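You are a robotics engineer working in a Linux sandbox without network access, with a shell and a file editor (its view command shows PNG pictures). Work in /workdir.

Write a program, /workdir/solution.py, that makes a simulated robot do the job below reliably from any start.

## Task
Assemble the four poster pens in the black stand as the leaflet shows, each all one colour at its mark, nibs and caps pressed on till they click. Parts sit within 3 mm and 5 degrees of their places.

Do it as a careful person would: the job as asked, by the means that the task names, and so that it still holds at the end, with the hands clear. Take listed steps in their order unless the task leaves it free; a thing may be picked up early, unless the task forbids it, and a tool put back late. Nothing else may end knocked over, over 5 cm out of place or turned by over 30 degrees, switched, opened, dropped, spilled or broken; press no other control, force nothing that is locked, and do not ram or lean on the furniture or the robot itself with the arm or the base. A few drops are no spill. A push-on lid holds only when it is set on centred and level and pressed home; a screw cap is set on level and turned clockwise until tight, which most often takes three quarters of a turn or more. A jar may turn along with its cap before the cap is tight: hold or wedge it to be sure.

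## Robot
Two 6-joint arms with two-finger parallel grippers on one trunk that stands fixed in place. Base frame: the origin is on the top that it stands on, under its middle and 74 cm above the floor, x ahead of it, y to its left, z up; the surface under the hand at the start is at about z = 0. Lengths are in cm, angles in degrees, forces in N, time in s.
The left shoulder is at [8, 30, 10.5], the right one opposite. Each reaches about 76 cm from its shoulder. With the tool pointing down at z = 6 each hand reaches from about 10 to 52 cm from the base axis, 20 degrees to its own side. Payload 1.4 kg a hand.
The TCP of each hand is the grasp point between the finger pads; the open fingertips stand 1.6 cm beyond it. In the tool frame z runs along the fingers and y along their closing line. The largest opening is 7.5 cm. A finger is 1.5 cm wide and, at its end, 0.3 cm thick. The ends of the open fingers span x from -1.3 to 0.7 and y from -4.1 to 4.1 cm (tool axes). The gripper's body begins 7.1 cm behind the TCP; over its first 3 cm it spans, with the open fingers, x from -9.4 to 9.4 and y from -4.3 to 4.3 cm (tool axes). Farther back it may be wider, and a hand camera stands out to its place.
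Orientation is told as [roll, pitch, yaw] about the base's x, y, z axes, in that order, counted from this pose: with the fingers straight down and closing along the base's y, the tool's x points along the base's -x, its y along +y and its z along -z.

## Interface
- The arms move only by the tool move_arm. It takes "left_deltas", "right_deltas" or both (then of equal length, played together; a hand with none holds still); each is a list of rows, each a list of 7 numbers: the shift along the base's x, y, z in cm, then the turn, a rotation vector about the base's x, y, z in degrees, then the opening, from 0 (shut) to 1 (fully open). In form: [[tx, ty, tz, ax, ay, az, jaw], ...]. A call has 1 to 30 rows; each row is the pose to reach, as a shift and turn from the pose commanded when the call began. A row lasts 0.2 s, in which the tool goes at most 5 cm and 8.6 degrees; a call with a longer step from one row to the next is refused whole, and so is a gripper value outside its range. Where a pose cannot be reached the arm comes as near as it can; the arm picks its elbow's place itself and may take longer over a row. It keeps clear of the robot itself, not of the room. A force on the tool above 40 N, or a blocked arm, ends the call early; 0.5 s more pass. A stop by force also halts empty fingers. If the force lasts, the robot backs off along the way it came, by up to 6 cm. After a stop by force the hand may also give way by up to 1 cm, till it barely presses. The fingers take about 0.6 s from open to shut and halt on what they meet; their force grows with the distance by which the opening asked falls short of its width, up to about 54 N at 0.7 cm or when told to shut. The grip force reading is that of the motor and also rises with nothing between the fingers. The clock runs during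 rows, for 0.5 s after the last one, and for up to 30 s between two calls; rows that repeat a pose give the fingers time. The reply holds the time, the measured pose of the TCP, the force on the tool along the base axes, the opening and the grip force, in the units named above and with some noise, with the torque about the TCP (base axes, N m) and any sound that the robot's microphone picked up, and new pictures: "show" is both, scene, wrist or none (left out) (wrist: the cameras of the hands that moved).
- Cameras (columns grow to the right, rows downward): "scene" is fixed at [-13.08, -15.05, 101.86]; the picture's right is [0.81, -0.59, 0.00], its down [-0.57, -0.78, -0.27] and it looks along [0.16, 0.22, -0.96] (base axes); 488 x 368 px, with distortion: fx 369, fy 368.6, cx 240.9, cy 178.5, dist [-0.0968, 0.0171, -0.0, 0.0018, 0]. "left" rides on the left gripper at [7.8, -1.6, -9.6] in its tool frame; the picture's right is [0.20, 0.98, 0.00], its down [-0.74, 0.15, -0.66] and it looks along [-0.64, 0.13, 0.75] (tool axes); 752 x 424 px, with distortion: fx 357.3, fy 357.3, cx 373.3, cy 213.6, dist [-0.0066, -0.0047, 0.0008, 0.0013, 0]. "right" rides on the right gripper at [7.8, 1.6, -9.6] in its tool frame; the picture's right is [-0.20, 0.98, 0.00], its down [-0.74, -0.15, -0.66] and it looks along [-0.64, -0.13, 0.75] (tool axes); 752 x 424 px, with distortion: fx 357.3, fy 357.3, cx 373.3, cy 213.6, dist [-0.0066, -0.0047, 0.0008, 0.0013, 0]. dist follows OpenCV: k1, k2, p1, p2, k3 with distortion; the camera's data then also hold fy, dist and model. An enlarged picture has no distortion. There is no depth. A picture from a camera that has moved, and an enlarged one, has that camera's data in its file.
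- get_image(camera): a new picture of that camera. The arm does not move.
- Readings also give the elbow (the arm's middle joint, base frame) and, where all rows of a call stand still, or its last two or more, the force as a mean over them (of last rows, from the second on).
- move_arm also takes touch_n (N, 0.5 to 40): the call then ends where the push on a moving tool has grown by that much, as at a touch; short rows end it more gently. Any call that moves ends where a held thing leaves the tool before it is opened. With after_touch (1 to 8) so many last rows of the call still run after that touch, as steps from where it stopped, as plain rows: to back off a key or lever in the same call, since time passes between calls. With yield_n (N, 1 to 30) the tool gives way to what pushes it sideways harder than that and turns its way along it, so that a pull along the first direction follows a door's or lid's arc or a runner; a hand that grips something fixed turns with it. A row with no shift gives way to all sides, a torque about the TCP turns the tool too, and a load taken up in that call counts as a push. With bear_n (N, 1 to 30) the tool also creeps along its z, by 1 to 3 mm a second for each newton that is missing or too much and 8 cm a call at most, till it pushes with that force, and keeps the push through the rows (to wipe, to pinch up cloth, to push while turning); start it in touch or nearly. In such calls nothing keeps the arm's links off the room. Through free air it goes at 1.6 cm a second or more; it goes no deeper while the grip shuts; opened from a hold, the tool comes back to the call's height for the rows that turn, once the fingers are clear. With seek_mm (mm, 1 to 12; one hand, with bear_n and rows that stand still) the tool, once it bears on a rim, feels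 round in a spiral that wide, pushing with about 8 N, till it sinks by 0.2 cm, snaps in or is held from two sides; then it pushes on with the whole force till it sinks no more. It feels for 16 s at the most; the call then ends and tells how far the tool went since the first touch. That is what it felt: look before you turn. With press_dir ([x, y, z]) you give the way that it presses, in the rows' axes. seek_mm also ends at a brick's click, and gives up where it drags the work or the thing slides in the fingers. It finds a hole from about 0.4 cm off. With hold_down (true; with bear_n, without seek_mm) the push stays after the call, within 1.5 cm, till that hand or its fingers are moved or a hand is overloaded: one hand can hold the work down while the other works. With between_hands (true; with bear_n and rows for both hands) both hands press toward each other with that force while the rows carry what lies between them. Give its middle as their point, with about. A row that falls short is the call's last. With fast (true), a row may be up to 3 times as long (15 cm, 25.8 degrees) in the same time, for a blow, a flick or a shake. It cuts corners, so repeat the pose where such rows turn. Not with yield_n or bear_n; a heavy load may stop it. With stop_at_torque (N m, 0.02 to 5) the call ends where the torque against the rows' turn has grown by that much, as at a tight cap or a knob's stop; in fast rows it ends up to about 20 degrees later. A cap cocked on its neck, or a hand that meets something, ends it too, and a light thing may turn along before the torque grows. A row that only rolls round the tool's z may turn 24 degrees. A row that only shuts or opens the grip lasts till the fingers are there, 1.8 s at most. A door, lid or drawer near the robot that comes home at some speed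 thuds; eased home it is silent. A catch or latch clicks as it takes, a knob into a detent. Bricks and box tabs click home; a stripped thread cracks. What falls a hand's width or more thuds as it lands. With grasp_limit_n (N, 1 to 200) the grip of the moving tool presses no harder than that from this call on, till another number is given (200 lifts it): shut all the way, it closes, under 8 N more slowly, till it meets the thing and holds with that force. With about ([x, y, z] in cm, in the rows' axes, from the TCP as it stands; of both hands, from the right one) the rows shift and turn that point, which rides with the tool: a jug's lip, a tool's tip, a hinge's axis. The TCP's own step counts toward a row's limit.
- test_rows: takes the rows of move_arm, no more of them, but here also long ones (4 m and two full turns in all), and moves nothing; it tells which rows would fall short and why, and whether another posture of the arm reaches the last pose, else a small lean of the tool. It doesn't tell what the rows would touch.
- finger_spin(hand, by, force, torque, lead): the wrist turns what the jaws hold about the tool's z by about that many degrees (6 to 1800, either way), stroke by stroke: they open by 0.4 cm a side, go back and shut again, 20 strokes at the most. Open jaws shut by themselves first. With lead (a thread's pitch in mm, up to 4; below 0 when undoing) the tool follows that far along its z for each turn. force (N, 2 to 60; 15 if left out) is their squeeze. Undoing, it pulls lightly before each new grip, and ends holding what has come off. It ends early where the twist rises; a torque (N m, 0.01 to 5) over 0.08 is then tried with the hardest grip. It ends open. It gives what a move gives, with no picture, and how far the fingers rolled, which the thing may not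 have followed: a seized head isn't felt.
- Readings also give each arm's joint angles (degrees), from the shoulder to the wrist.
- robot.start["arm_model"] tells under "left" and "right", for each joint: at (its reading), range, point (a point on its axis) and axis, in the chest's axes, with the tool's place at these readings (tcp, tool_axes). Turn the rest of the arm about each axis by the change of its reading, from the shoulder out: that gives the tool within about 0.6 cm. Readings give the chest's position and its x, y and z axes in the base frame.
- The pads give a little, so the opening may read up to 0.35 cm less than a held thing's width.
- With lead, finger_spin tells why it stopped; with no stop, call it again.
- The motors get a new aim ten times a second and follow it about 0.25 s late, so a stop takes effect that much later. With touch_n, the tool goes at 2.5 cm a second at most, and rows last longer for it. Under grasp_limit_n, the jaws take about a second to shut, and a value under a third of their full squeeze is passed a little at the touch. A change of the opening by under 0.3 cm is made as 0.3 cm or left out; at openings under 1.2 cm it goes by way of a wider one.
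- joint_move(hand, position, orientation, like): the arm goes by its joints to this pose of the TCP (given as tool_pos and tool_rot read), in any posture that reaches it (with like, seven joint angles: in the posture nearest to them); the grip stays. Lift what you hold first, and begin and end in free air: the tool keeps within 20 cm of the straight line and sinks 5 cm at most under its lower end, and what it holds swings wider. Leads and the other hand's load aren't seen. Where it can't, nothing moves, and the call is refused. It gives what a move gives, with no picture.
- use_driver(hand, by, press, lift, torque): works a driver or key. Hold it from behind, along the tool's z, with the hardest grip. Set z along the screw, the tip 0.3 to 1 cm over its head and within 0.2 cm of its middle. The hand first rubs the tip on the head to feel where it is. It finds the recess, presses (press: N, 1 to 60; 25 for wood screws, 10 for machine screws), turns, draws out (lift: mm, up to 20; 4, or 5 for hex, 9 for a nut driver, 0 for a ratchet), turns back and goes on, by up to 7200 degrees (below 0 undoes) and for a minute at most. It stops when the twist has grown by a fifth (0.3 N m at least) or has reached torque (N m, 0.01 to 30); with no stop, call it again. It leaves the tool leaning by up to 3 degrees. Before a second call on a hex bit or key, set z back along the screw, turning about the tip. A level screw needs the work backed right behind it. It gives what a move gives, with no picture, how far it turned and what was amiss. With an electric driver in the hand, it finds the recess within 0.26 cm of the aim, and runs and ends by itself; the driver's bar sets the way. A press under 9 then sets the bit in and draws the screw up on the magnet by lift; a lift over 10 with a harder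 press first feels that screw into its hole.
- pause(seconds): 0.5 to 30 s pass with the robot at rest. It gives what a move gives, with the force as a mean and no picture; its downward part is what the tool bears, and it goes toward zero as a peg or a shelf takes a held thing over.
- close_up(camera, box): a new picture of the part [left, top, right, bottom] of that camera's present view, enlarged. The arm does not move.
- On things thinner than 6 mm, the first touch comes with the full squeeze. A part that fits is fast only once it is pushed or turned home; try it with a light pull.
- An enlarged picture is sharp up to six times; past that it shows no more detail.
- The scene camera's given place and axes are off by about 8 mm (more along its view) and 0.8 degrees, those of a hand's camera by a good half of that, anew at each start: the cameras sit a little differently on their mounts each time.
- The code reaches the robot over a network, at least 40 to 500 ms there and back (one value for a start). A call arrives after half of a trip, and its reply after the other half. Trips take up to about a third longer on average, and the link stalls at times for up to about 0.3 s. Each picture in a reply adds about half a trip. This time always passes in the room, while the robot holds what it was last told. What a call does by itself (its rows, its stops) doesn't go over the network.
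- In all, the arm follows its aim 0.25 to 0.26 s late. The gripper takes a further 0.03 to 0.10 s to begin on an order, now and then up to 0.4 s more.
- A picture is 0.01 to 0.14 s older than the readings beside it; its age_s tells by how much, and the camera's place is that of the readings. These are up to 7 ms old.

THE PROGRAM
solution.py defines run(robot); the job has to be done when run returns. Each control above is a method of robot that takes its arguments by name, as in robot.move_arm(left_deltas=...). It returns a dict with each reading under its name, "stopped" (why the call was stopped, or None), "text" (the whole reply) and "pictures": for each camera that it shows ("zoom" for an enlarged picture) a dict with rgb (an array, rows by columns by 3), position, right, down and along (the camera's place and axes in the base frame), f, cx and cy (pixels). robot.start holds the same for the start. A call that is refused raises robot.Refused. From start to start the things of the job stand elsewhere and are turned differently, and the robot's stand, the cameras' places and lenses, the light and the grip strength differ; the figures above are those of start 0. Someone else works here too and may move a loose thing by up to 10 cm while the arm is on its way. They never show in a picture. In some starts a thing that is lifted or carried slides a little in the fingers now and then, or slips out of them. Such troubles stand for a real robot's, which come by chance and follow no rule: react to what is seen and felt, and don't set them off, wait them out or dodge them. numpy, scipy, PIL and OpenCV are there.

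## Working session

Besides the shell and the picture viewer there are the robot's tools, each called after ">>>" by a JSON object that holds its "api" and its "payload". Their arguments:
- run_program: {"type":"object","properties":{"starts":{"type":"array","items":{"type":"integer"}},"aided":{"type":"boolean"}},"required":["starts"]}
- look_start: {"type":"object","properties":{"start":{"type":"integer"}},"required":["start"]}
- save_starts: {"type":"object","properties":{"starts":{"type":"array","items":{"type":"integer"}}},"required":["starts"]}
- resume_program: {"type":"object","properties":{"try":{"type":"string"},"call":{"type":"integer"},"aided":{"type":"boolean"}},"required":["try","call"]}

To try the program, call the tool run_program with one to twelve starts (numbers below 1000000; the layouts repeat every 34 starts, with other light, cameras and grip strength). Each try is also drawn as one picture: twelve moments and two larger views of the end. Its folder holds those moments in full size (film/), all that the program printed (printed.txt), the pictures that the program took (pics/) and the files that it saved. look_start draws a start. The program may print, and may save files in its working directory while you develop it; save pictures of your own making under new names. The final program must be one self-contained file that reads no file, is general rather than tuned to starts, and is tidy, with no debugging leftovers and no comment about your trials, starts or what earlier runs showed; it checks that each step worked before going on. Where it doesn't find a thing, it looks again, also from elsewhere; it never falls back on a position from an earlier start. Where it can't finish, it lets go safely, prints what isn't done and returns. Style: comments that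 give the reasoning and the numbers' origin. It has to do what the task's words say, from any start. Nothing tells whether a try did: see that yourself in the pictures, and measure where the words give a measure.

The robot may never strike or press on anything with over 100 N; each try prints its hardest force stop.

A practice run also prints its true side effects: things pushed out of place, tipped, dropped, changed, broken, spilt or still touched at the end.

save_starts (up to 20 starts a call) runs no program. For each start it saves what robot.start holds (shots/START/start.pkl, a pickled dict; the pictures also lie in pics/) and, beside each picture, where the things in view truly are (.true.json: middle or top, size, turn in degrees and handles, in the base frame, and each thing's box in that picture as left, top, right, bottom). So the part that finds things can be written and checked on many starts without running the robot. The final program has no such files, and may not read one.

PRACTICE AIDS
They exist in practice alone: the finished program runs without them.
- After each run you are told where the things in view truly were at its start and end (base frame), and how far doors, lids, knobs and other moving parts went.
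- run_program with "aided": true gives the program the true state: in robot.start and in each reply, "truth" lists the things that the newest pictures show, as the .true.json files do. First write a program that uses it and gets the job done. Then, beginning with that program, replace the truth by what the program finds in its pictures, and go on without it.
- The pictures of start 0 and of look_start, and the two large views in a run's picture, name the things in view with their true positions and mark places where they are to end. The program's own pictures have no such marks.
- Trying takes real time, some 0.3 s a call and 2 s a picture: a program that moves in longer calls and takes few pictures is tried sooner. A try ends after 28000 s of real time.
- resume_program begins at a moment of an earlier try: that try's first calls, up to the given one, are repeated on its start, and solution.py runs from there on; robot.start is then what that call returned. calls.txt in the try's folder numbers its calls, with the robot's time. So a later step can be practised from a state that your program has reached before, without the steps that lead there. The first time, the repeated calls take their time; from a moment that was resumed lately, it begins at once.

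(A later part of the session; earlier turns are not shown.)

```bash
cd /workdir && cat src/60_cell.py
```

```text
# ------------------------------------------------------------------------------------------------
# The work cell: what is known of the room, and how to get about in it and look at it
# ------------------------------------------------------------------------------------------------

# The hands keep to the near part of the table, which they can survey.
NEAR_AREA, NEAR_EDGE = grid(np.arange(10, 35, 4), np.arange(-30, 80, 4), [1]), 37
# Until the survey is done: no part is taller than 11 cm, and a leaflet may lean back behind them.
UNSURVEYED = [Box(shift([40, 0, 0]), (64, 260, 22)), Box(shift([31.5, 40, 0]) @ turn(1, 27) @ shift([6, 0, 16]), (12, 124, 32))]
# The merit above which a fit is taken for the part; false fits seldom pass 0.4.
SURE = {BARREL: 0.62, CORE: 0.7, NIB: 0.52, CAP: 0.7}
STAND = "stand"


def beyond(edge):
    """What lies past this x, far ahead or behind the robot counts as filled."""
    return [Box(shift([edge + 30, 0, 0]), (60, 260, 26)), Box(shift([max(edge, 51) + 25, 0, 20]), (50, 260, 80)),
            Box(shift([-27, 0, 0]), (40, 260, 40))]


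def parked(side):
    """Folded up high and turned outward, clear of the other arm's way."""
    return np.array([92 * SIDES[side], -22, 85, 72, 0, 0], float)


class Cell:
    def __init__(self, robot):
        self.random = np.random.default_rng(0)
        self.arms = [Arm(robot, side) for side in SIDES]
        self.views, self.stand, self.leaflet, self.racks = [], None, None, []
        self.parts = {(shape, colour): Part(shape, colour) for shape in SHAPES for colour in range(4)}
        self.surveyed, self.sightings, self.edge = False, [], NEAR_EDGE

    def other(self, arm):
        return self.arms[arm is self.arms[0]]

    def solids(self, without=()):
        """All that stands on the table, but for the given parts and racks (or STAND)."""
        solids = robot_body() + ([self.leaflet] if self.leaflet else [])
        solids += [rack.solid for rack in self.racks if rack not in without] + self.pegs()
        if self.stand is not None and STAND not in without:
            solids.append(Box(self.stand @ shift(Z * STAND_SIZE[2] / 2), STAND_SIZE))
        return solids + [solid for part in self.parts.values() if part not in without for solid in part.solids()]

    def pegs(self):
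        """The bare pegs: in the row where caps stand, across from the nibs."""
        pegs = []
        for rack in self.racks:
            feet = [(part.shape, carry(inverse(rack.top), part.pose[None, :3, 3])[0]) for part in self.parts.values()
                    if part.pose is not None and part.pose[2, 2] > 0.99 and rack.under(part.pose[None, :3, 3])[0]]
            rack.peg_side = np.sign(sum(foot[1] * ((shape is CAP) - (shape is NIB)) for shape, foot in feet)) or rack.peg_side
            rows = [ROW_Y * rack.peg_side] if rack.peg_side else [-ROW_Y, ROW_Y]
            pegs += [Rod(*carry(rack.top, [place, place + PEG_HEIGHT * Z]), PEG_RADIUS) for place in grid(SLOT_X, rows, [0])
                     if rack.height == RACK_HEIGHTS[0] and all(length((foot - place)[:2]) > 1 for _, foot in feet)]
        return pegs

    def screens(self):
        """What hides the table, or shows the pens' colours without being a part."""
        marks = [Box(self.stand @ shift([0, MARK_Y, MARK_TOP]), (18, 2, 0.1))]
        return robot_body() + marks + ([self.leaflet] if self.leaflet else [])

    def support(self, points):
        """The height of the surface under these points."""
        on_stand = (abs(carry(inverse(self.stand), points)[..., :2]) < STAND_SIZE[:2] / 2).all(-1)
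        return np.max([on_stand * STAND_SIZE[2]] + [rack.under(points) * rack.height for rack in self.racks], 0)

    def seats(self, part):
        """The poses in which the part would stand in a rack or in the stand."""
        feet = [foot for rack in self.racks for foot in rack.seats(part.shape)]
        feet += list(carry(self.stand, grid(SLOT_X, [HOLE_Y], [HOLE_FLOOR]))) * (part.shape is BARREL)
        return [shift(foot) for foot in feet]

    def rested(self, view, part, at):
        """The pose slid along the line of sight till the part rests, since its size tells its distance
        less well; None if nothing is there to rest on."""
        shape, middle, lowest = part.shape, part.shape.middle(at), part.shape.hull(at)[:, 2].min()
        holes = [seat[2, 3] for seat in self.seats(part) if at[2, 2] > 0.98 and length(seat[:2, 3] - at[:2, 3]) < 3.5]
        sight, furniture = middle - view.camera[:3, 3], self.solids(self.parts.values())
        levels = {0, *(holes or self.support(shape.hull(at)))}
        for level in sorted((level for level in levels if abs(lowest - level) < 1.2), key=lambda level: abs(lowest - level)):
            rest = shift(-sight * (lowest - level) / min(sight[2], -0.4 * length(sight))) @ at
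            axis = carry(rest, np.linspace(0.5, shape.length - 0.5, 8)[:, None] * Z)
            if level in holes or min(solid.distance(axis).min() for solid in furniture if solid.span > 3) > -0.2:
                return rest
        return None

    def space(self, arm, opening, without=(), other_at=None):
        other = self.other(arm)
        other_at = other.q if other_at is None else other_at
        solids = self.solids(without) + beyond(self.edge) + ([] if self.surveyed else UNSURVEYED)
        # The robot stops a move 7 cm from where it reads the other arm to be; that may be 4 cm from where it is.
        return Space(arm, opening, solids + arm_solids(other.true_links(other_at), 6),
                     arm_solids(links(other.side, other_at), 7.2), arm.part is not None and arm.part not in without)

    def make_way(self, arm):
        other = self.other(arm)
        if abs(other.q - parked(other.side)).max() > 8:
            self.travel(other, parked(other.side))

    def go(self, arm, goal):
        """Takes an arm to these joint angles; the other one is parked first."""
        self.make_way(arm)
        self.travel(arm, goal)

    def travel(self, arm, goal):
        """A move that the robot cuts short is planned anew from there, unless something was hit or lost."""
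        arm.local = np.eye(4)
        for _ in range(3):
            way = self.space(arm, arm.opening).path(arm.q, goal, self.random)
            note(*["NO WAY", arm.side, arm.q, goal, arm.held] * (way is None))
            if way is None:
                break
            if arm.follow(way):
                return
            if "blocked" not in (arm.reply["stopped"] or "blocked"):
                raise Trouble("the %s arm was stopped on its way" % arm.side)
        raise Trouble("the %s arm found no free way" % arm.side)

    def viewpoints(self, arm, targets, distances, elevations, count):
        """Free postures in which the camera has one of the targets above or beside the fingertips."""
        tries, draw = 60 * count, self.random.uniform
        aims = targets[self.random.integers(len(targets), size=tries)]
        cameras = (shift(aims) @ turn(2, draw(-180, 180, tries)) @ turn(1, 90 + draw(*elevations, tries))
                   @ turn(2, draw(0, 180, tries)) @ shift(-Z * draw(*distances, (tries, 1)))
                   @ turn(1, draw(-30, 30, tries)) @ turn(0, draw(-22, 5, tries)))
        q = arm.joints_for(cameras @ inverse(arm.mount))
        # Till the arm is calibrated, its wrist may be 10 degrees nearer to a stop than it reads.
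        q = q[arm.room(q) > 4 if self.surveyed else (arm.room(q) > 10) & (arm.true_tool(q)[:, 2, 3] > 15)][:4 * count]
        space = self.space(arm, FULL_OPENING, other_at=parked(self.other(arm).side))
        return q[space.clearance(q) > (2 if self.surveyed else 2.9)][:count]

    def sight_lines(self, arm, q, points):
        """From the points to the camera in each posture; and which of them the picture would show."""
        tools = arm.true_tool(q)
        cameras = tools @ arm.mount
        shown = arm.lens.inside(arm.lens.pixels(carry(inverse(cameras), points)), 12)
        in_hand = carry(inverse(tools), points)
        shown[shown] = ~behind_hand(in_hand[shown], arm.mount[:3, 3], arm.opening, 0.3)
        return cameras[:, None, :3, 3] - points, shown

    def look_over(self, points, earlier, distances=(22, 40)):
        """Takes the picture that adds most to the earlier views of these points."""
        seen = [(view.camera[:3, 3] - points, view.sees(points, self.solids())) for view in earlier]
        best = (0, None, None)
        for arm in self.arms:
            q = self.viewpoints(arm, points, distances, (45, 90), 120)
            if not len(q):
                continue
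            lines, shown = self.sight_lines(arm, q, points)
            gain = shown * ramp(length(lines), 60, 24) * ramp(unit(lines)[..., 2], 0.4, 0.75)
            for line, was_seen in seen:  # a view from nearly the same side adds little
                again = 0.35 + 0.6 * ramp(angle_between(lines, line), 35, 10)
                gain = gain * (1 - again * was_seen * ramp(length(line), 55, 28))
            for k in np.argsort(-gain.sum(1))[:12]:
                score = gain[k] @ ~in_shadow(points, points[0] + lines[k, 0], self.solids(), 0.1)
                score *= 1 if abs(arm.q - parked(arm.side)).max() > 8 else 0.8  # changing arms takes time
                best = max(best, (score, arm, q[k]), key=lambda option: option[0])
        if best[1] is None:
            raise Trouble("no place to look from")
        self.go(best[1], best[2])
        self.views.append(best[1].look())
        return self.views[-1]

    def measure_mounts(self):
        for arm in self.arms:
            views = [arm.look()]
            for opening in (4.5, 1.5):
                arm.play([arm.command] * 4, jaw=opening)
                views.append(arm.look())
            views.append(arm.zoom(views[-1].project(arm.tool[:3, 3]), 2.5))
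            arm.mount = arm.finger_mount = find_mount(views)[0]
            # Folding up before turning keeps the hand above all that has not been seen yet.
            arm.follow([arm.q, np.r_[arm.q[0], parked(arm.side)[1:]], parked(arm.side)])

    def sight_stand(self, view):
        """A sighting of the stand from where the arm is, or None; from afar the picture is enlarged."""
        fit = find_stand(view)
        middle = self.stand if fit is None else fit.pose
        views = [view]
        if middle is not None and length(middle[:3, 3] - view.camera[:3, 3]) > 28:
            views.append(view.arm.zoom(view.project(middle[:3, 3] + 3 * Z), length(middle[:3, 3] - view.camera[:3, 3]) / 19))
            fit = find_stand(views[1]) or fit
        if fit is None:
            return None
        pens = [solid for part in self.parts.values() if part.fitted for solid in part.solids(fit.pose @ inverse(self.stand) @ part.pose)]
        fit = fit_outline(views, stand_outline(pens), fit.pose, [2] * 3 + [6] * 3, 0.15)
        # The leaflet shows stands too, but none of them level and on the table.
        if fit.found < 0.7 or abs(fit.pose[2, 3]) > 4 or angle_between(fit.pose[:3, 2], Z) > 12:
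            return None
        return 0, view, inverse(view.camera) @ fit.pose, fit.covariance

    def recalibrate(self):
        marks, misfits = calibrate(self.arms, [self.stand] + [rack.top for rack in self.racks], self.sightings)
        self.stand, self.racks = marks[0], [Rack(top) for top in marks[1:]]
        for view in self.views:
            view.place()
        return misfits

    def discover_stand(self):
        for _ in range(14):
            sighting = self.sight_stand(self.look_over(NEAR_AREA, self.views, (30, 45)))
            if sighting:
                self.stand, self.sightings = levelled(sighting[1].camera @ sighting[2]), [sighting]
                self.recalibrate()
                return
        raise Trouble("the stand is nowhere to be seen")

    def calibrate_on_stand(self):
        for arm in sorted(self.arms, key=lambda arm: arm is not self.sightings[0][1].arm):
            tried = [view.q for _, view, _, _ in self.sightings if view.arm is arm]
            blocking = robot_body() + arm_solids(links(self.other(arm).side, parked(self.other(arm).side)), 6)
            for _ in range(12):
                if sum(view.arm is arm for _, view, _, _ in self.sightings) >= 5:
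                    break
                # Postures as unlike each other as can be tell the most about the joints.
                marks = carry(self.stand, grid(SLOT_X, [MARK_Y, HOLE_Y], [MARK_TOP]))
                far = max(36, length(self.stand[:2, 3] - [6, 30 * SIDES[arm.side]]) - 15)
                q = self.viewpoints(arm, marks[2:6], (19, far), (30, 90), 200)
                if not len(q):
                    continue
                lines, shown = self.sight_lines(arm, q, marks)
                novelty = np.min([length(q - old) for old in tried], 0) if tried else 200 - length(q - arm.q)
                order = np.argsort(-novelty * shown.mean(1) ** 3)[:40]
                tried.append(q[min(order, key=lambda k: in_shadow(marks, marks[0] + lines[k, 0], blocking, 0.5).sum() // 2)])
                self.go(arm, tried[-1])
                self.views.append(arm.look())
                sighting = self.sight_stand(self.views[-1])
                if sighting:
                    self.sightings.append(sighting)
                    self.recalibrate()

    def find_furniture(self):
        """The leaflet and the racks; the racks then extend the calibration to where the parts are."""
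        area = NEAR_AREA[abs(NEAR_AREA[:, 1] - self.stand[1, 3]) < 40]
        for count in (4, 3, 3, 3):
            for _ in range(count):
                self.look_over(area, self.views)
            self.leaflet = find_leaflet(self.views, self.random)
            self.racks = find_racks(self.views, self.screens())
            if self.leaflet and len(self.racks) == 2:
                break
        for number, rack in enumerate(self.racks, 1):
            corners = carry(rack.top, grid([-9, 0, 9], [-4.5, 4.5], [0]))
            for arm in self.arms:
                for view in best_views([view for view in self.views if view.arm is arm], corners, self.screens(), 4):
                    fit = sight_rack(view, rack)
                    if fit:
                        self.sightings.append((number, view, inverse(view.camera) @ fit.pose, 2 * fit.covariance))
        self.recalibrate()
        self.leaflet = find_leaflet(self.views, self.random)

    def suspects(self, view, wanted, area):
        """Pixels and places of the patches in the wanted parts' colours that nothing known explains."""
        unknown = unexplained(view, self.screens(), self.parts.values())
        spots = np.array([px for colour in {part.colour for part in wanted if part.sought}
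                          for px, _ in patches(view, colour, unknown)]).reshape(-1, 2)
        places = on_plane(view, spots, 2)
        near = (places[:, 0] > -2) & (places[:, 0] < area[:, 0].max() + 10)
        return spots[near], places[near]

    def scan(self, wanted, area, count, witnesses=()):
        """Looks for the wanted parts from up to count places, enlarging every patch that may be one.

        witnesses are earlier pictures that still hold."""
        earlier = []
        while len(earlier) < count and any(part.sought for part in wanted):
            hints = [self.suspects(view, wanted, area)[1] for view in earlier]
            view = self.look_over(np.vstack([area] + 4 * hints), earlier, (20, 32))
            earlier.append(view)
            done = []
            for _ in range(5):
                spots, places = self.suspects(view, wanted, area)
                far = length(places - view.camera[:3, 3])
                new = (far < 45) & ~np.any([(abs(spots - middle) < reach).all(1) for middle, reach in done], 0)
                if not new.any():
                    break
                # A window of about 23 x 13 cm round the patch that has most others near it.
                spots, times = spots[new], np.clip(far[new].mean() / 11, 1.6, 4)
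                reach = view.size / 2 / times - 3 * view.f[0] / far[new].mean()
                near = (abs(spots - spots[:, None]) < 1.3 * reach).all(-1)
                group = spots[near[near.sum(1).argmax()]]
                done.append(((group.min(0) + group.max(0)) / 2, 1.01 * np.maximum(reach, 0)))
                self.identify(view.arm.zoom(done[-1][0], times), wanted, [*witnesses, *earlier])
        for part in wanted:
            part.sought &= part.pose is None

    def find_parts(self):
        self.scan(list(self.parts.values()), NEAR_AREA[abs(NEAR_AREA[:, 1] - self.stand[1, 3]) < 40], 12, self.views[:])
        self.surveyed = True

    def search(self, part):
        """Looks for a part round where it was last, then everywhere."""
        if part.last_place is not None:
            self.find_rack_again(part)
            for reach, count in ((10, 4), (25, 8)):  # a dropped part bounces and rolls some 10 to 25 cm
                area = grid(*[np.linspace(-reach, reach, 11)] * 2, [1]) + part.last_place * [1, 1, 0]
                self.scan([part], area[area[:, 0] > 2], count)
        self.scan([part], grid(np.arange(2, 40, 4), np.arange(-40, 84, 4), [1]), 12)
        self.scan([part], grid(np.arange(-2, 56, 5), np.arange(-65, 96, 5), [1]), 10)
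        if part.pose is None:
            part.failures += 2  # a search takes long
            raise Trouble("the %s is nowhere to be seen" % part.name)

    def find_rack_again(self, part):
        """A part that is not in its place may have gone with its rack; then so have the others."""
        for rack in [rack for rack in self.racks if rack.under(part.last_place[None])[0]]:
            area, views = grid(np.arange(-15, 16, 3), np.arange(-15, 16, 3), [0]) + rack.top[:3, 3], []
            while len(views) < 4 and not any(sight_rack(view, rack) for view in views):
                views.append(self.look_over(area, views, (26, 38)))
            for found in find_racks(views, self.screens()) if len(views) == 4 else ():
                if found.height == rack.height:
                    top = min(found.top, found.top @ turn(2, 180), key=lambda top: angle_between(top[:3, 0], rack.top[:3, 0]))
                    move = top @ inverse(rack.top)
                    note("rack moved", step_between(rack.top, top))
                    for other in self.parts.values():
                        if other.pose is not None and rack.under(other.pose[None, :3, 3])[0]:
                            other.pose = move @ other.pose
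                    part.last_place = carry(move, [part.last_place])[0]
                    self.racks[self.racks.index(rack)] = Rack(top)

    def find_stand_again(self):
        """Finds the stand after it may have been moved; what is in it goes along."""
        area, earlier = grid(np.arange(-12, 13, 4), np.arange(-12, 13, 4), [4]) + self.stand[:3, 3], []
        for _ in range(6):
            earlier.append(self.look_over(area, earlier, (28, 40)))
            sighting = self.sight_stand(earlier[-1])
            if sighting:
                move = levelled(earlier[-1].camera @ sighting[2]) @ inverse(self.stand)
                note("stand moved", step_between(self.stand, move @ self.stand))
                self.stand = move @ self.stand
                for part in self.parts.values():
                    part.pose = move @ part.pose if part.fitted else part.pose
                return
        raise Trouble("the stand is nowhere to be seen")

    def finds(self, view, part, unknown, solids):
        """The part's best fits anywhere in a picture, each with the pose in which it would rest."""
        starts = [at for at in self.seats(part) if likeness(view, part, at, solids) > 0.35]
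        for px, area in patches(view, part.colour, unknown):
            if (area < 2.2) if part.shape is NIB else (area > 1.2):
                starts += guesses(view, part, px, unknown, self.support)
        fits = sorted((fit_part([view], part, at, solids) for at in starts), key=lambda fit: -fit.merit)
        rests = [(fit, self.rested(view, part, fit.pose)) for fit in fits if fit.merit > 0.3]
        return [(fit, at) for fit, at in rests if at is not None][:3]

    def identify(self, view, wanted, witnesses):
        for shape in (BARREL, CORE, CAP, NIB):  # the larger parts first, so that they explain their patches
            missing = [part for part in wanted if part.shape is shape and part.sought]
            unknown = unexplained(view, self.screens(), self.parts.values()) if missing else None
            for part in missing:
                solids = self.solids([other for other in self.parts.values() if other.sought])
                for fit, at in self.finds(view, part, unknown, solids):
                    at = next((seat for seat in self.seats(part) if at[2, 2] > 0.98 and length(seat[:3, 3] - at[:3, 3]) < 1.2), at)
                    score = fit.merit + borne_out(witnesses, view, part, at, solids)
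                    note_fit("seen", view, part, fit)
                    note("   score", score)
                    # For false finds the two merits add up to 1.1 at the most, for true ones mostly to over 1.4.
                    if score > max(part.score, 1.05):
                        part.score = score
                        part.move_to(at)
                if part.pose is not None:
                    part.pose = part.weigh(part.pose, way_round(view, part, part.pose, solids))
                    part.sought = part.score < 1.35 or part.certainty < 1
```

```bash
cd /workdir && cat src/50_parts.py src/55_find.py
```

```text
# ------------------------------------------------------------------------------------------------
# The pens' parts are turned shapes. A part's frame lies at the end that goes down, z along its axis.
# ------------------------------------------------------------------------------------------------

AIR, TINTED, WHITE, MOUTH = range(4)


class Shape:
    """profile: radius, height and the look of the surface from there on, from the bottom to the top."""

    def __init__(self, name, profile, rods, sunk, lying):
        self.name, self.rods, self.sunk, self.lying = name, rods, sunk, lying
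        self.r, self.z, looks = np.array(profile, float).T
        self.looks, self.length, self.radius = looks[:-1].astype(int), self.z[-1], self.r.max()
        self.slopes = unit(np.c_[np.diff(self.r), np.diff(self.z)])
        self.normals = self.slopes[:, ::-1] * [1, -1]
        self.rings = np.array([circle(z * Z, r, 16)[0] for r, z in zip(self.r, self.z)])
        self.skin = np.linspace(self.rings[:-1], self.rings[1:], 12).reshape(-1, 3)

    def balls(self, at):
        return np.vstack([ball_chain(*carry(at, [low * Z, high * Z]), radius, int((high - low) / radius) + 2)
                          for radius, low, high in self.rods])

    def hull(self, at):
        return carry(at, self.rings.reshape(-1, 3))

    def middle(self, at):
        return carry(at, [self.length / 2 * Z])[0]

    def end_for_end(self, at):
        return at @ shift(self.length * Z) @ turn(1, 180)

    def cast(self, eye, rays):
        """How far these unit rays go till they hit the shape (inf if they miss), and what they hit."""
        (nr, nz), r0, z0 = self.normals.T, self.r[:-1], self.z[:-1]
        # On a cone, nr * radius = level - nz * z; squared, that is a quadratic in the distance.
        level, climb = nr * r0 + nz * (z0 - eye[2]), -nz * rays[:, 2:]
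        a = nr**2 * (rays[:, :2] ** 2).sum(1, keepdims=True) - climb**2
        b = nr**2 * (rays[:, :2] @ eye[:2])[:, None] - level * climb
        root = b**2 - a * (nr**2 * (eye[:2] @ eye[:2]) - level**2)
        far = (-b + np.array([-1, 1])[:, None, None] * np.sqrt(np.maximum(root, 0))) / np.where(abs(a) < 1e-12, 1e-12, a)
        hits = eye + far[..., None] * rays[:, None]
        dr, dz = length(hits[..., :2]) - r0, hits[..., 2] - z0
        run = dr * self.slopes[:, 0] + dz * self.slopes[:, 1]
        on = (abs(dr * nr + dz * nz) < 1e-4) & (run >= 0) & (run <= np.hypot(np.diff(self.r), np.diff(self.z)))
        far = np.where(on, far, np.inf).min(0)
        return far.min(1), np.where(np.isfinite(far.min(1)), self.looks[far.argmin(1)], AIR)

    def edges(self, eye, blur):
        """Outline and colour borders as seen from eye: points, tangents, outward directions, inner look.

        Edges of strips that look narrower than the angle blur (radians) are left out."""
        heading, away = np.arctan2(eye[1], eye[0]), np.hypot(*eye[:2]) + 1e-9
        pieces = []
        for k, (nr, nz) in enumerate(self.normals):
            count = int(abs(self.z[k + 1] - self.z[k]) * (9 if self.length < 5 else 5))
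            cosine = (nr * self.r[k] + nz * (self.z[k] - eye[2])) / (nr * away) if count else 1
            for side in (-1, 1) if abs(cosine) < 1 else ():
                angle, share = heading + side * np.arccos(cosine), (np.arange(count)[:, None] + 0.5) / count
                radial = np.array([np.cos(angle), np.sin(angle), 0])
                a, b = (self.r[j] * radial + self.z[j] * Z for j in (k, k + 1))
                pieces.append((a + share * (b - a), np.tile(unit(b - a), (count, 1)),
                               np.tile(nr * radial + nz * Z, (count, 1)), np.full(count, self.looks[k])))
        for k in range(1, len(self.looks)):
            points, tangents, radial = circle(self.z[k] * Z, self.r[k], int(8 + 44 * self.r[k]))
            below, above = (nr * radial + nz * Z for nr, nz in self.normals[k - 1:k + 1])
            faces = [((eye - points) * normal).sum(1) > 0 for normal in (below, above)]
            (dr, dz), (next_dr, next_dz) = self.slopes[k - 1:k + 1]
            looks = self.looks[k - 1:k + 1]
            rim = (faces[0] != faces[1]) & (dr * next_dz - dz * next_dr > 0)
            pieces.append((points[rim], tangents[rim], (below + above)[rim], np.where(faces[0], *looks)[rim]))
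            onward, both = (dr + next_dr) * radial + (dz + next_dz) * Z, faces[0] & faces[1]
            for inner, sign in zip(looks, (1, -1)) if looks[0] != looks[1] else ():
                if inner == MOUTH or MOUTH not in looks:
                    pieces.append((points[both], tangents[both], sign * onward[both], np.full(both.sum(), inner)))
        points, tangents, outward, looks = map(np.concatenate, zip(*pieces))
        rays = unit(points - eye)
        across = unit(np.cross(rays, tangents))
        across *= np.sign((across * outward).sum(1, keepdims=True))
        free = self.cast(eye, unit(rays + 3e-4 * across))[0] > length(points - eye) - 0.15
        free &= self.cast(eye, unit(rays - blur * across))[1] == looks
        return points[free], tangents[free], outward[free], looks[free]


# Measured in enlarged pictures. The rods (radius, from, to) stand in for the shape as an obstacle.
BARREL = Shape("barrel", [(0, 0, TINTED), (0.82, 0, TINTED), (0.9, 0.1, TINTED), (0.9, 5.73, WHITE), (0.9, 6.34, TINTED),
                          (0.9, 9.2, TINTED), (0.715, 9.2, MOUTH), (0, 9.2, AIR)], [(0.9, 0, 9.2)], 1.8, (90, 75, 105))
CORE = Shape("core", [(0, 0, TINTED), (0.51, 0, TINTED), (0.58, 0.12, TINTED), (0.58, 7.78, TINTED), (0.51, 7.9, TINTED),
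                      (0, 7.9, AIR)], [(0.58, 0, 7.9)], 1.8, (90, 72))
NIB = Shape("nib", [(0, 0, WHITE), (0.5, 0, WHITE), (0.63, 0.15, WHITE), (0.63, 0.8, WHITE), (0.9, 0.8, TINTED),
                    (0.9, 1.08, WHITE), (0.68, 1.08, WHITE), (0.68, 2.4, WHITE), (0.405, 3.1, WHITE), (0.32, 3.1, TINTED),
                    (0.32, 3.6, TINTED), (0.095, 4.1, TINTED), (0, 4.1, AIR)],
            [(0.67, 0, 2.6), (0.9, 0.8, 1.1), (0.4, 2.6, 4.1)], 0.8, (99, 70, 120))
CAP = Shape("cap", [(0, 0, MOUTH), (0.76, 0, TINTED), (0.975, 0, TINTED), (0.975, 3.75, TINTED), (0.88, 4.0, TINTED),
                    (0, 4.0, AIR)], [(0.98, 0, 4.0)], 0, (90, 60, 120))
SHAPES = (BARREL, CORE, NIB, CAP)


class Part:
    def __init__(self, shape, colour):
        self.shape, self.colour, self.name = shape, colour, COLOURS[colour] + " " + shape.name
        self.pose = None  # not known, or in a hand
        self.fitted, self.clicked, self.last_place = False, False, None
        # It is sought till there is evidence enough for its place (score) and its way round (certainty).
        self.sought, self.score, self.certainty = True, 0, 0
        self.trouble, self.failures = None, 0
        self.moves, self.mover = 0, None  # how often it was put down, and by which arm last
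        self.tried = []  # the tool's poses in which it was to be gripped

    def solids(self, at=None):
        at = self.pose if at is None else at
        return [] if at is None else [Rod(*carry(at, [low * Z, high * Z]), radius, self.colour)
                                      for radius, low, high in self.shape.rods]

    def lose(self, near):
        self.pose, self.last_place = None, near[:3, 3]
        self.sought, self.score, self.fitted, self.clicked = True, 0, False, False

    def move_to(self, at):
        """A core's ends are alike; a cap that is found where it was keeps its way round."""
        stayed = self.pose is not None and length(self.shape.middle(at) - self.shape.middle(self.pose)) < 1.5
        self.certainty = self.certainty * stayed if self.shape is CAP else 1
        axis = Z if self.shape is CORE else self.pose[:3, 2] if self.shape is CAP and stayed else at[:3, 2]
        self.pose = at if at[:3, 2] @ axis >= 0 else self.shape.end_for_end(at)

    def weigh(self, at, evidence):
        """Adds evidence that at is the right way round; gives the way that is now the likelier."""
        total = min(self.certainty, 1.5) + evidence
        self.certainty = abs(total)
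        return at if total >= 0 else self.shape.end_for_end(at)

    def outline(self, solids=()):
        """For fit_outline; solids are what may hide the part."""

        def outline(view, at):
            points, tangents, outward, looks = self.shape.edges(view.eye_in(at), 4 / view.f[0])
            seen = view.sees(carry(at, points), solids, 0.06)
            looks = looks[seen, None]

            def suits(inner, outer):
                own, beyond = (colour_shares(side, view.white)[..., self.colour] for side in (inner, outer))
                pale = ramp(inner.min(-1) / (inner.max(-1) + 1), 0.45, 0.65) * ramp(inner.max(-1), 45, 75)
                # The glossy sides mirror the table; there, the colour 4 pixels further in has to do.
                change = np.log((inner + 8) / (outer + 8)) @ TINTS[self.colour]
                own = np.maximum(own, np.pad(own, ((0, 0), (8, 0)))[:, :-8] * ramp(change, 0.03, 0.15))
                return np.select([looks == TINTED, looks == WHITE], [own * (1 - 0.5 * beyond), pale],
                                 0.4 + 0.6 * beyond * brighter_outside(inner, outer))

            return points[seen], tangents[seen], outward[seen], suits

        return outline

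# ------------------------------------------------------------------------------------------------
# Finding the racks: each picture votes for where the table's map shows wood
# ------------------------------------------------------------------------------------------------

MAP_STEP, MAP_CORNER, MAP_SIZE = 0.25, np.array([2.0, -40.0, 1.9]), (160, 520)
RACK_SIZE, RACK_HEIGHTS = np.array([19.0, 9.5]), (1.4, 2.4)
ROW_Y, PEG_RADIUS, PEG_HEIGHT = 2.6, 0.65, 0.8  # the low rack has a row of holes and a row of pegs


def wood_share(rgb, white):
    hsv = hsv_of(rgb, white)
    return ramp(abs(hsv[..., 0] - 28), 22, 14) * ramp(hsv[..., 1], 0.13, 0.24) * ramp(hsv[..., 1], 0.7, 0.58)


class Rack:
    def __init__(self, top):
        self.top, self.height = top, min(RACK_HEIGHTS, key=lambda height: abs(height - top[2, 3]))
        self.solid = Box(top @ shift(-Z * self.height / 2), (*RACK_SIZE, self.height))
        self.peg_side = 0

    def seats(self, shape):
        """Where the foot of such a part would be, in each of the holes or on each of the pegs."""
        if (shape in (NIB, CAP)) != (self.height == RACK_HEIGHTS[0]):
            return []
        return list(carry(self.top, grid(SLOT_X, [-ROW_Y, ROW_Y], [0])) - Z * shape.sunk)

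    def under(self, points):
        return (abs(carry(inverse(self.top), points)[..., :2]) < RACK_SIZE / 2).all(-1)

    def outline(self, solids=()):
        def outline(view, at):
            points, tangents, outward = rectangle([0, 0, 0], RACK_SIZE, 30)
            # A side that faces the camera shows its foot as well as its top edge.
            facing = ((view.eye_in(at) - points) * outward).sum(1) > 5
            points = np.vstack([points, points[facing][::2] - self.height * Z])
            tangents, outward = (np.vstack([part, part[facing][::2]]) for part in (tangents, outward))
            seen = view.sees(carry(at, points), solids)
            crease = np.r_[facing, np.zeros(len(points) - len(facing), bool)][seen, None]

            def suits(inner, outer):
                return wood_share(inner, view.white) * (1 - 0.7 * wood_share(outer, view.white) * ~crease)

            return points[seen], tangents[seen], outward[seen], suits

        return outline


def best_views(views, points, solids, count):
    """The views that show these points largest."""
    worth = [view.sees(points, solids).mean() ** 2 * view.f[0] / length(points[0] - view.camera[:3, 3]) for view in views]
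    return [views[k] for k in np.argsort(worth)[::-1][:count] if worth[k] > 0.3 * max(worth, default=0)]


def sight_rack(view, rack):
    """The rack's fit in one picture, if that shows most of its outline."""
    fit = fit_outline([view], rack.outline(), rack.top, [0.6, 0.6, 0.4, 1, 1, 1.5], 0.6)
    return fit if fit.found > 0.55 and fit.count > 70 else None


def find_racks(views, screens):
    """Up to two wooden rectangles, each at the height at which its edges agree best."""
    cells = grid(*map(np.arange, MAP_SIZE), [0]) * MAP_STEP + MAP_CORNER
    wood, total = np.zeros((2, len(cells)))
    for view in views:
        px, lines = view.project(cells), view.camera[:3, 3] - cells
        # Near views from above count most; what the parts or glare cover counts for nothing.
        worth = ramp(length(lines), 70, 25) * ramp(unit(lines)[:, 2], 0.3, 0.8) * view.inside(px)
        worth *= sample(open_pixels(view, screens) * (shares_of(view).max(-1) < GLARE), px)
        wood, total = wood + worth * (sample(wood_share(view.smooth, view.white), px) - 0.5), total + worth
    wood = (wood / (total + 0.1)).reshape(MAP_SIZE)
    places, headings, scores = grid(*[np.arange(-48, 49) * MAP_STEP] * 2, [0]), np.arange(-180, 0, 3), []
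    for heading in headings:
        out = (abs(carry(turn(2, -heading), places)[:, :2]) - RACK_SIZE / 2).max(1).reshape(97, 97)
        inner, border = out < 0, (out > 0.3) & (out < 1.5)
        scores.append(cv2.filter2D(wood, -1, inner / inner.sum() - border / border.sum(), borderType=cv2.BORDER_CONSTANT))
    scores, racks = np.array(scores), []
    while len(racks) < 2 and scores.max() > 0.25:
        k, i, j = np.unravel_index(scores.argmax(), scores.shape)
        scores[:, max(i - 60, 0):i + 60, max(j - 60, 0):j + 60] = 0
        middle = (MAP_CORNER + np.array([i, j, 0]) * MAP_STEP) * [1, 1, 0]
        top, fits = shift(middle) @ turn(2, headings[k]), []
        near = best_views(views, carry(top, grid([-7, 7], [-3, 3], [2])), screens, 6)
        # Its ends are often hidden or in the shade, so the map is least sure of it lengthwise.
        for heading in (0, -5, 5):
            if max((fit.found for fit in fits), default=0) < 0.6:
                tries = [Rack(top @ turn(2, heading) @ shift(place)) for place in grid(np.linspace(-2.6, 2.6, 5), [0], RACK_HEIGHTS)]
                fits += [fit_outline(near, rack.outline(), rack.top, [1, 1, 0.01, 0.01, 0.01, 4], 0.8) for rack in tries]
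        rack = Rack(max(fits, key=lambda fit: fit.found).pose)
        note("rack?", rack.top[:3, 3], max(f.found for f in fits),len(fits))
        if any(sight_rack(view, rack) for view in near):  # a wooden floor or a carton has no such outline
            racks.append(rack)
    return racks


# ------------------------------------------------------------------------------------------------
# Finding a part in one enlarged picture: its drawing is slid over each patch of its colour in all
# the attitudes in which it may rest, and the best matches are fitted to the edges.
# ------------------------------------------------------------------------------------------------

def open_pixels(view, screens):
    """1 where the picture shows the table or what is on it, 0 where the hand or a screen is in the way."""
    width, height = view.size // 4
    floor = on_plane(view, grid(np.arange(height), np.arange(width))[:, ::-1] * 4 + 1.5, 0.3)
    near = length(floor - view.camera[:3, 3]) < 80
    near[near] = view.sees(floor[near], screens, 0.25)
    return cv2.resize(near.reshape(height, width).astype(np.float32), tuple(view.size))


def paint(canvas, to_canvas, view, shape, at, sunk=0.0):
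    """Draws the shape's looks, far sections first; its lowest `sunk` cm are in a hole."""
    px = np.int32(8 * to_canvas(view.project(carry(at, np.maximum(shape.rings, [-9, -9, sunk]).reshape(-1, 3)))))
    px = px.reshape(len(shape.z), -1, 2)
    eye = (view.camera[:3, 3] - at[:3, 3]) @ at[:3, 2]
    for k in np.argsort(-abs(shape.z[1:] + shape.z[:-1] - 2 * eye)):
        if shape.z[k + 1] > max(shape.z[k], sunk):
            cv2.fillConvexPoly(canvas, cv2.convexHull(px[k:k + 2].reshape(-1, 2)), int(shape.looks[k]), shift=3)
    return canvas


def unexplained(view, screens, parts):
    """The open pixels, less those that the known parts cover."""
    known = np.zeros(view.size[::-1], np.uint8)
    for part in parts:
        if part.pose is not None and not part.sought and view.inside(view.project(carry(part.pose, part.shape.z[:, None] * Z)), -60).any():
            paint(known, lambda px: px, view, part.shape, part.pose)
    rim = 1 + 2 * int(0.2 * view.f[0] / view.camera[2, 3])
    return open_pixels(view, screens) * (cv2.dilate(known, np.ones((rim, rim), np.uint8)) == AIR)


def patches(view, colour, unknown):
    """Middles (pixels) and rough areas (square cm) of the unexplained patches of a colour."""
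    scale = view.f[0] / length(on_plane(view, view.size[None] / 2, 2)[0] - view.camera[:3, 3])
    own = (shares_of(view)[..., colour] * unknown > 0.5).astype(np.uint8)
    own = cv2.morphologyEx(own, cv2.MORPH_OPEN, np.ones((1 + int(scale / 14),) * 2, np.uint8))
    count, labels = cv2.connectedComponents(cv2.dilate(own, np.ones((1 + int(0.7 * scale),) * 2, np.uint8)))
    groups = [np.argwhere((labels == k) & (own > 0))[:, ::-1] for k in range(1, min(count, 40))]
    groups = sorted((group for group in groups if len(group) > max(8, 0.08 * scale**2)), key=len, reverse=True)
    return [(group.mean(0), len(group) / scale**2) for group in groups[:6]]


def guesses(view, part, px, unknown, support):
    """The poses in which the part's drawing suits the colours round this pixel best."""
    shape, step = part.shape, 0.11 if part.shape is NIB else 0.18
    scale = length(on_plane(view, px[None], 2)[0] - view.camera[:3, 3]) / view.f[0] / step
    half, slide = int((shape.length / 2 + 1.4) * 1.3 / step), int(2.6 / step)
    warp = np.c_[scale * np.eye(2), half + slide - scale * px]
    pale = ramp(hsv_of(view.smooth, view.white)[..., 1], 0.3, 0.2) * ramp(view.smooth.max(-1) / np.median(view.smooth), 0.6, 1.1)
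    own = shares_of(view)[..., part.colour]
    own, pale, known = (cv2.warpAffine(cv2.blur(np.float32(image * unknown), (1 + int(1 / scale),) * 2), warp,
                                       (2 * (half + slide) + 1,) * 2) for image in (own * (own != GLARE), pale, own != GLARE))
    options = []
    for tilt, heading in [(0, 0)] + [(180, 0)] * (shape is not CORE) + list(itertools.product(shape.lying, range(0, 360, 15))):
        attitude = turn(2, heading) @ turn(1, tilt) @ shift(-Z * shape.length / 2)
        rise = -shape.hull(attitude)[:, 2].min()
        ground = support(on_plane(view, px[None], rise + 0.7))[0] if tilt in (0, 180, shape.lying[0]) else 0
        sunk = min(shape.sunk, ground) if tilt == 0 else 0
        at = shift(on_plane(view, px[None], ground + rise - sunk)[0]) @ attitude
        looks = paint(np.zeros((2 * half + 1,) * 2, np.uint8), lambda p: (p - px) * scale + half, view, shape, at, sunk)
        tinted, white, near = np.float32(looks == TINTED), np.float32(looks == WHITE), cv2.dilate(looks, np.ones((7, 7)))

        def overlap(image, drawing):
            return cv2.matchTemplate(image, np.float32(drawing), cv2.TM_CCORR)

        score = 2 * overlap(own, tinted) / (np.maximum(overlap(known, tinted), 0.7 * tinted.sum()) + overlap(own, near > 0) + 1)
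        if shape is NIB:
            score *= 0.4 + 0.6 * overlap(pale, white) / (white.sum() + 1)
        moved = (np.array(np.unravel_index(score.argmax(), score.shape)[::-1]) - slide) / scale
        options.append((score.max() + 0.04 * (tilt in (0, shape.lying[0])),
                        shift(on_plane(view, (px + moved)[None], ground + rise - sunk)[0]) @ attitude))
    chosen = []
    for score, at in sorted(options, key=lambda option: -option[0]):
        if score > (0.3 if shape is NIB else 0.65) and all(angle_between(at[:3, 2], other[:3, 2]) > 28 for other in chosen):
            chosen.append(at)
    return chosen[:4]


def likeness(view, part, at, solids):
    """How well the part's colour fills its outline at this pose, and no more than that (0 to 1)."""
    shape, eye = part.shape, view.eye_in(at)
    sight = unit(shape.length / 2 * Z - eye)
    across = unit(np.cross(sight, Z))
    lengthwise = np.cross(across, sight)
    half = shape.length / 2 * lengthwise[2] + shape.radius * abs(sight[2]) + 0.7
    probes = grid(np.linspace(-half, half, 56), np.linspace(-1, 1, 22) * (shape.radius + 0.4))
    rays = unit(shape.length / 2 * Z + probes @ [lengthwise, across] - eye)
    far, looks = shape.cast(eye, rays)
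    # Rays that miss the part are followed to where they pass its axis.
    passing = eye[2] - rays[:, 2] * (rays[:, :2] @ eye[:2]) / np.maximum(1 - rays[:, 2] ** 2, 1e-6)
    beside = ((np.clip(passing, 0, shape.length)[:, None] * Z - eye) * rays).sum(1)
    points = carry(at, eye + rays * np.where(looks == AIR, beside, far)[:, None])
    seen = view.sees(points, solids, 0.06) & (looks != MOUTH)
    kin = [solid for solid in solids if solid.colour == part.colour]  # these may show behind it
    seen &= (looks != AIR) | ~in_shadow(carry(at, eye + rays * (beside + 12)[:, None]), view.camera[:3, 3], kin, 0.1)
    own = sample(shares_of(view), view.project(points))[:, part.colour]
    own = np.where(looks == TINTED, ramp(own, 0, 0.6), ramp(own, GLARE, 1)) * seen  # glare gets the benefit of the doubt
    return 2 * own @ (looks == TINTED) / ((seen & (looks == TINTED)).sum() + own.sum() + 3)


def fit_part(views, part, guess, solids, spread=None, reach=0.4, prior=None):
    """Fits a part to pictures; the fit's merit tells how surely it is there, by the last of them."""
    view, lean = views[-1], 1.5 if abs(guess[2, 2]) > 0.99 else 12
    fit = fit_outline(views, part.outline(solids), guess, [*(spread or [0.6] * 3 + [lean] * 2), 0.01], reach, prior)
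    shown = len(part.outline(solids)(view, fit.pose)[0]) / (1 + len(part.shape.edges(view.eye_in(fit.pose), 4 / view.f[0])[0]))
    fit.merit = fit.found * likeness(view, part, fit.pose, solids) * ramp(shown, 0.2, 0.5)
    return fit


def way_round(view, part, at, solids):
    """The evidence (1 will do) that a cap lies as at has it, and not end for end (negative).

    Its outline is much the same from both ends. But its closed end is all of one shade, where a mouth
    has a rim; and the closed end lacks the quarter or so of the edges that a mouth would show."""
    if part.shape is not CAP or view.sees(CAP.hull(at), solids).mean() < 0.3:
        return 0
    sign = 1 if view.eye_in(at)[2] < CAP.length / 2 else -1
    mouth, closed = (fit_part([view], part, start, solids, reach=0.4) for start in (at, CAP.end_for_end(at))[::sign])
    end = mouth.pose if mouth.found > closed.found else CAP.end_for_end(closed.pose)
    rings = np.array([carry(end, circle(0 * Z, radius, 48)[0]) for radius in (0.84, 0.62)])
    seen, eye = view.sees(rings, solids, 0.1).all(0), view.eye_in(end)
    evidence = np.clip((mouth.found - closed.found + 0.12) / 0.15, -1, 1)
    if seen.mean() > 0.55 and -unit(eye)[2] * view.f[0] / length(eye) > 11:  # the end is some pixels deep
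        rim, inside = np.log(sample(view.smooth, view.project(rings[:, seen])).max(-1) + 10)
        evidence += np.clip((np.percentile(abs(rim - inside), 30) - 0.045) / 0.04, -1, 2)
        note("   contrast", np.percentile(abs(rim - inside), 30))
    else:
        evidence = min(evidence, 0)
    note("   flip", part.name, sign, mouth.found, closed.found, mouth.merit, closed.merit, evidence)
    return sign * evidence * ramp(max(mouth.merit, closed.merit), 0.5, 0.8)


def borne_out(views, view, part, at, solids):
    """The best merit of a find in pictures from other sides; a middling one if there are none.

    One picture alone may pass a barrel off as a core, or put a part at the wrong distance."""
    axis = carry(at, np.linspace(part.shape.length, part.shape.sunk, 10)[:, None] * Z)
    views = [other for other in views if angle_between(other.camera[:3, 3] - axis[0], view.camera[:3, 3] - axis[0]) > 25
             and length(other.camera[:3, 3] - axis[0]) < 55 and other.sees(axis, solids).mean() > 0.6]
    merits = [fit_part([other], part, at, solids, [0.25] * 3 + [3] * 2, 0.5).merit for other in best_views(views, axis, solids, 3)]
    return max(merits + [0.35 - 0.15 * len(merits)])
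```

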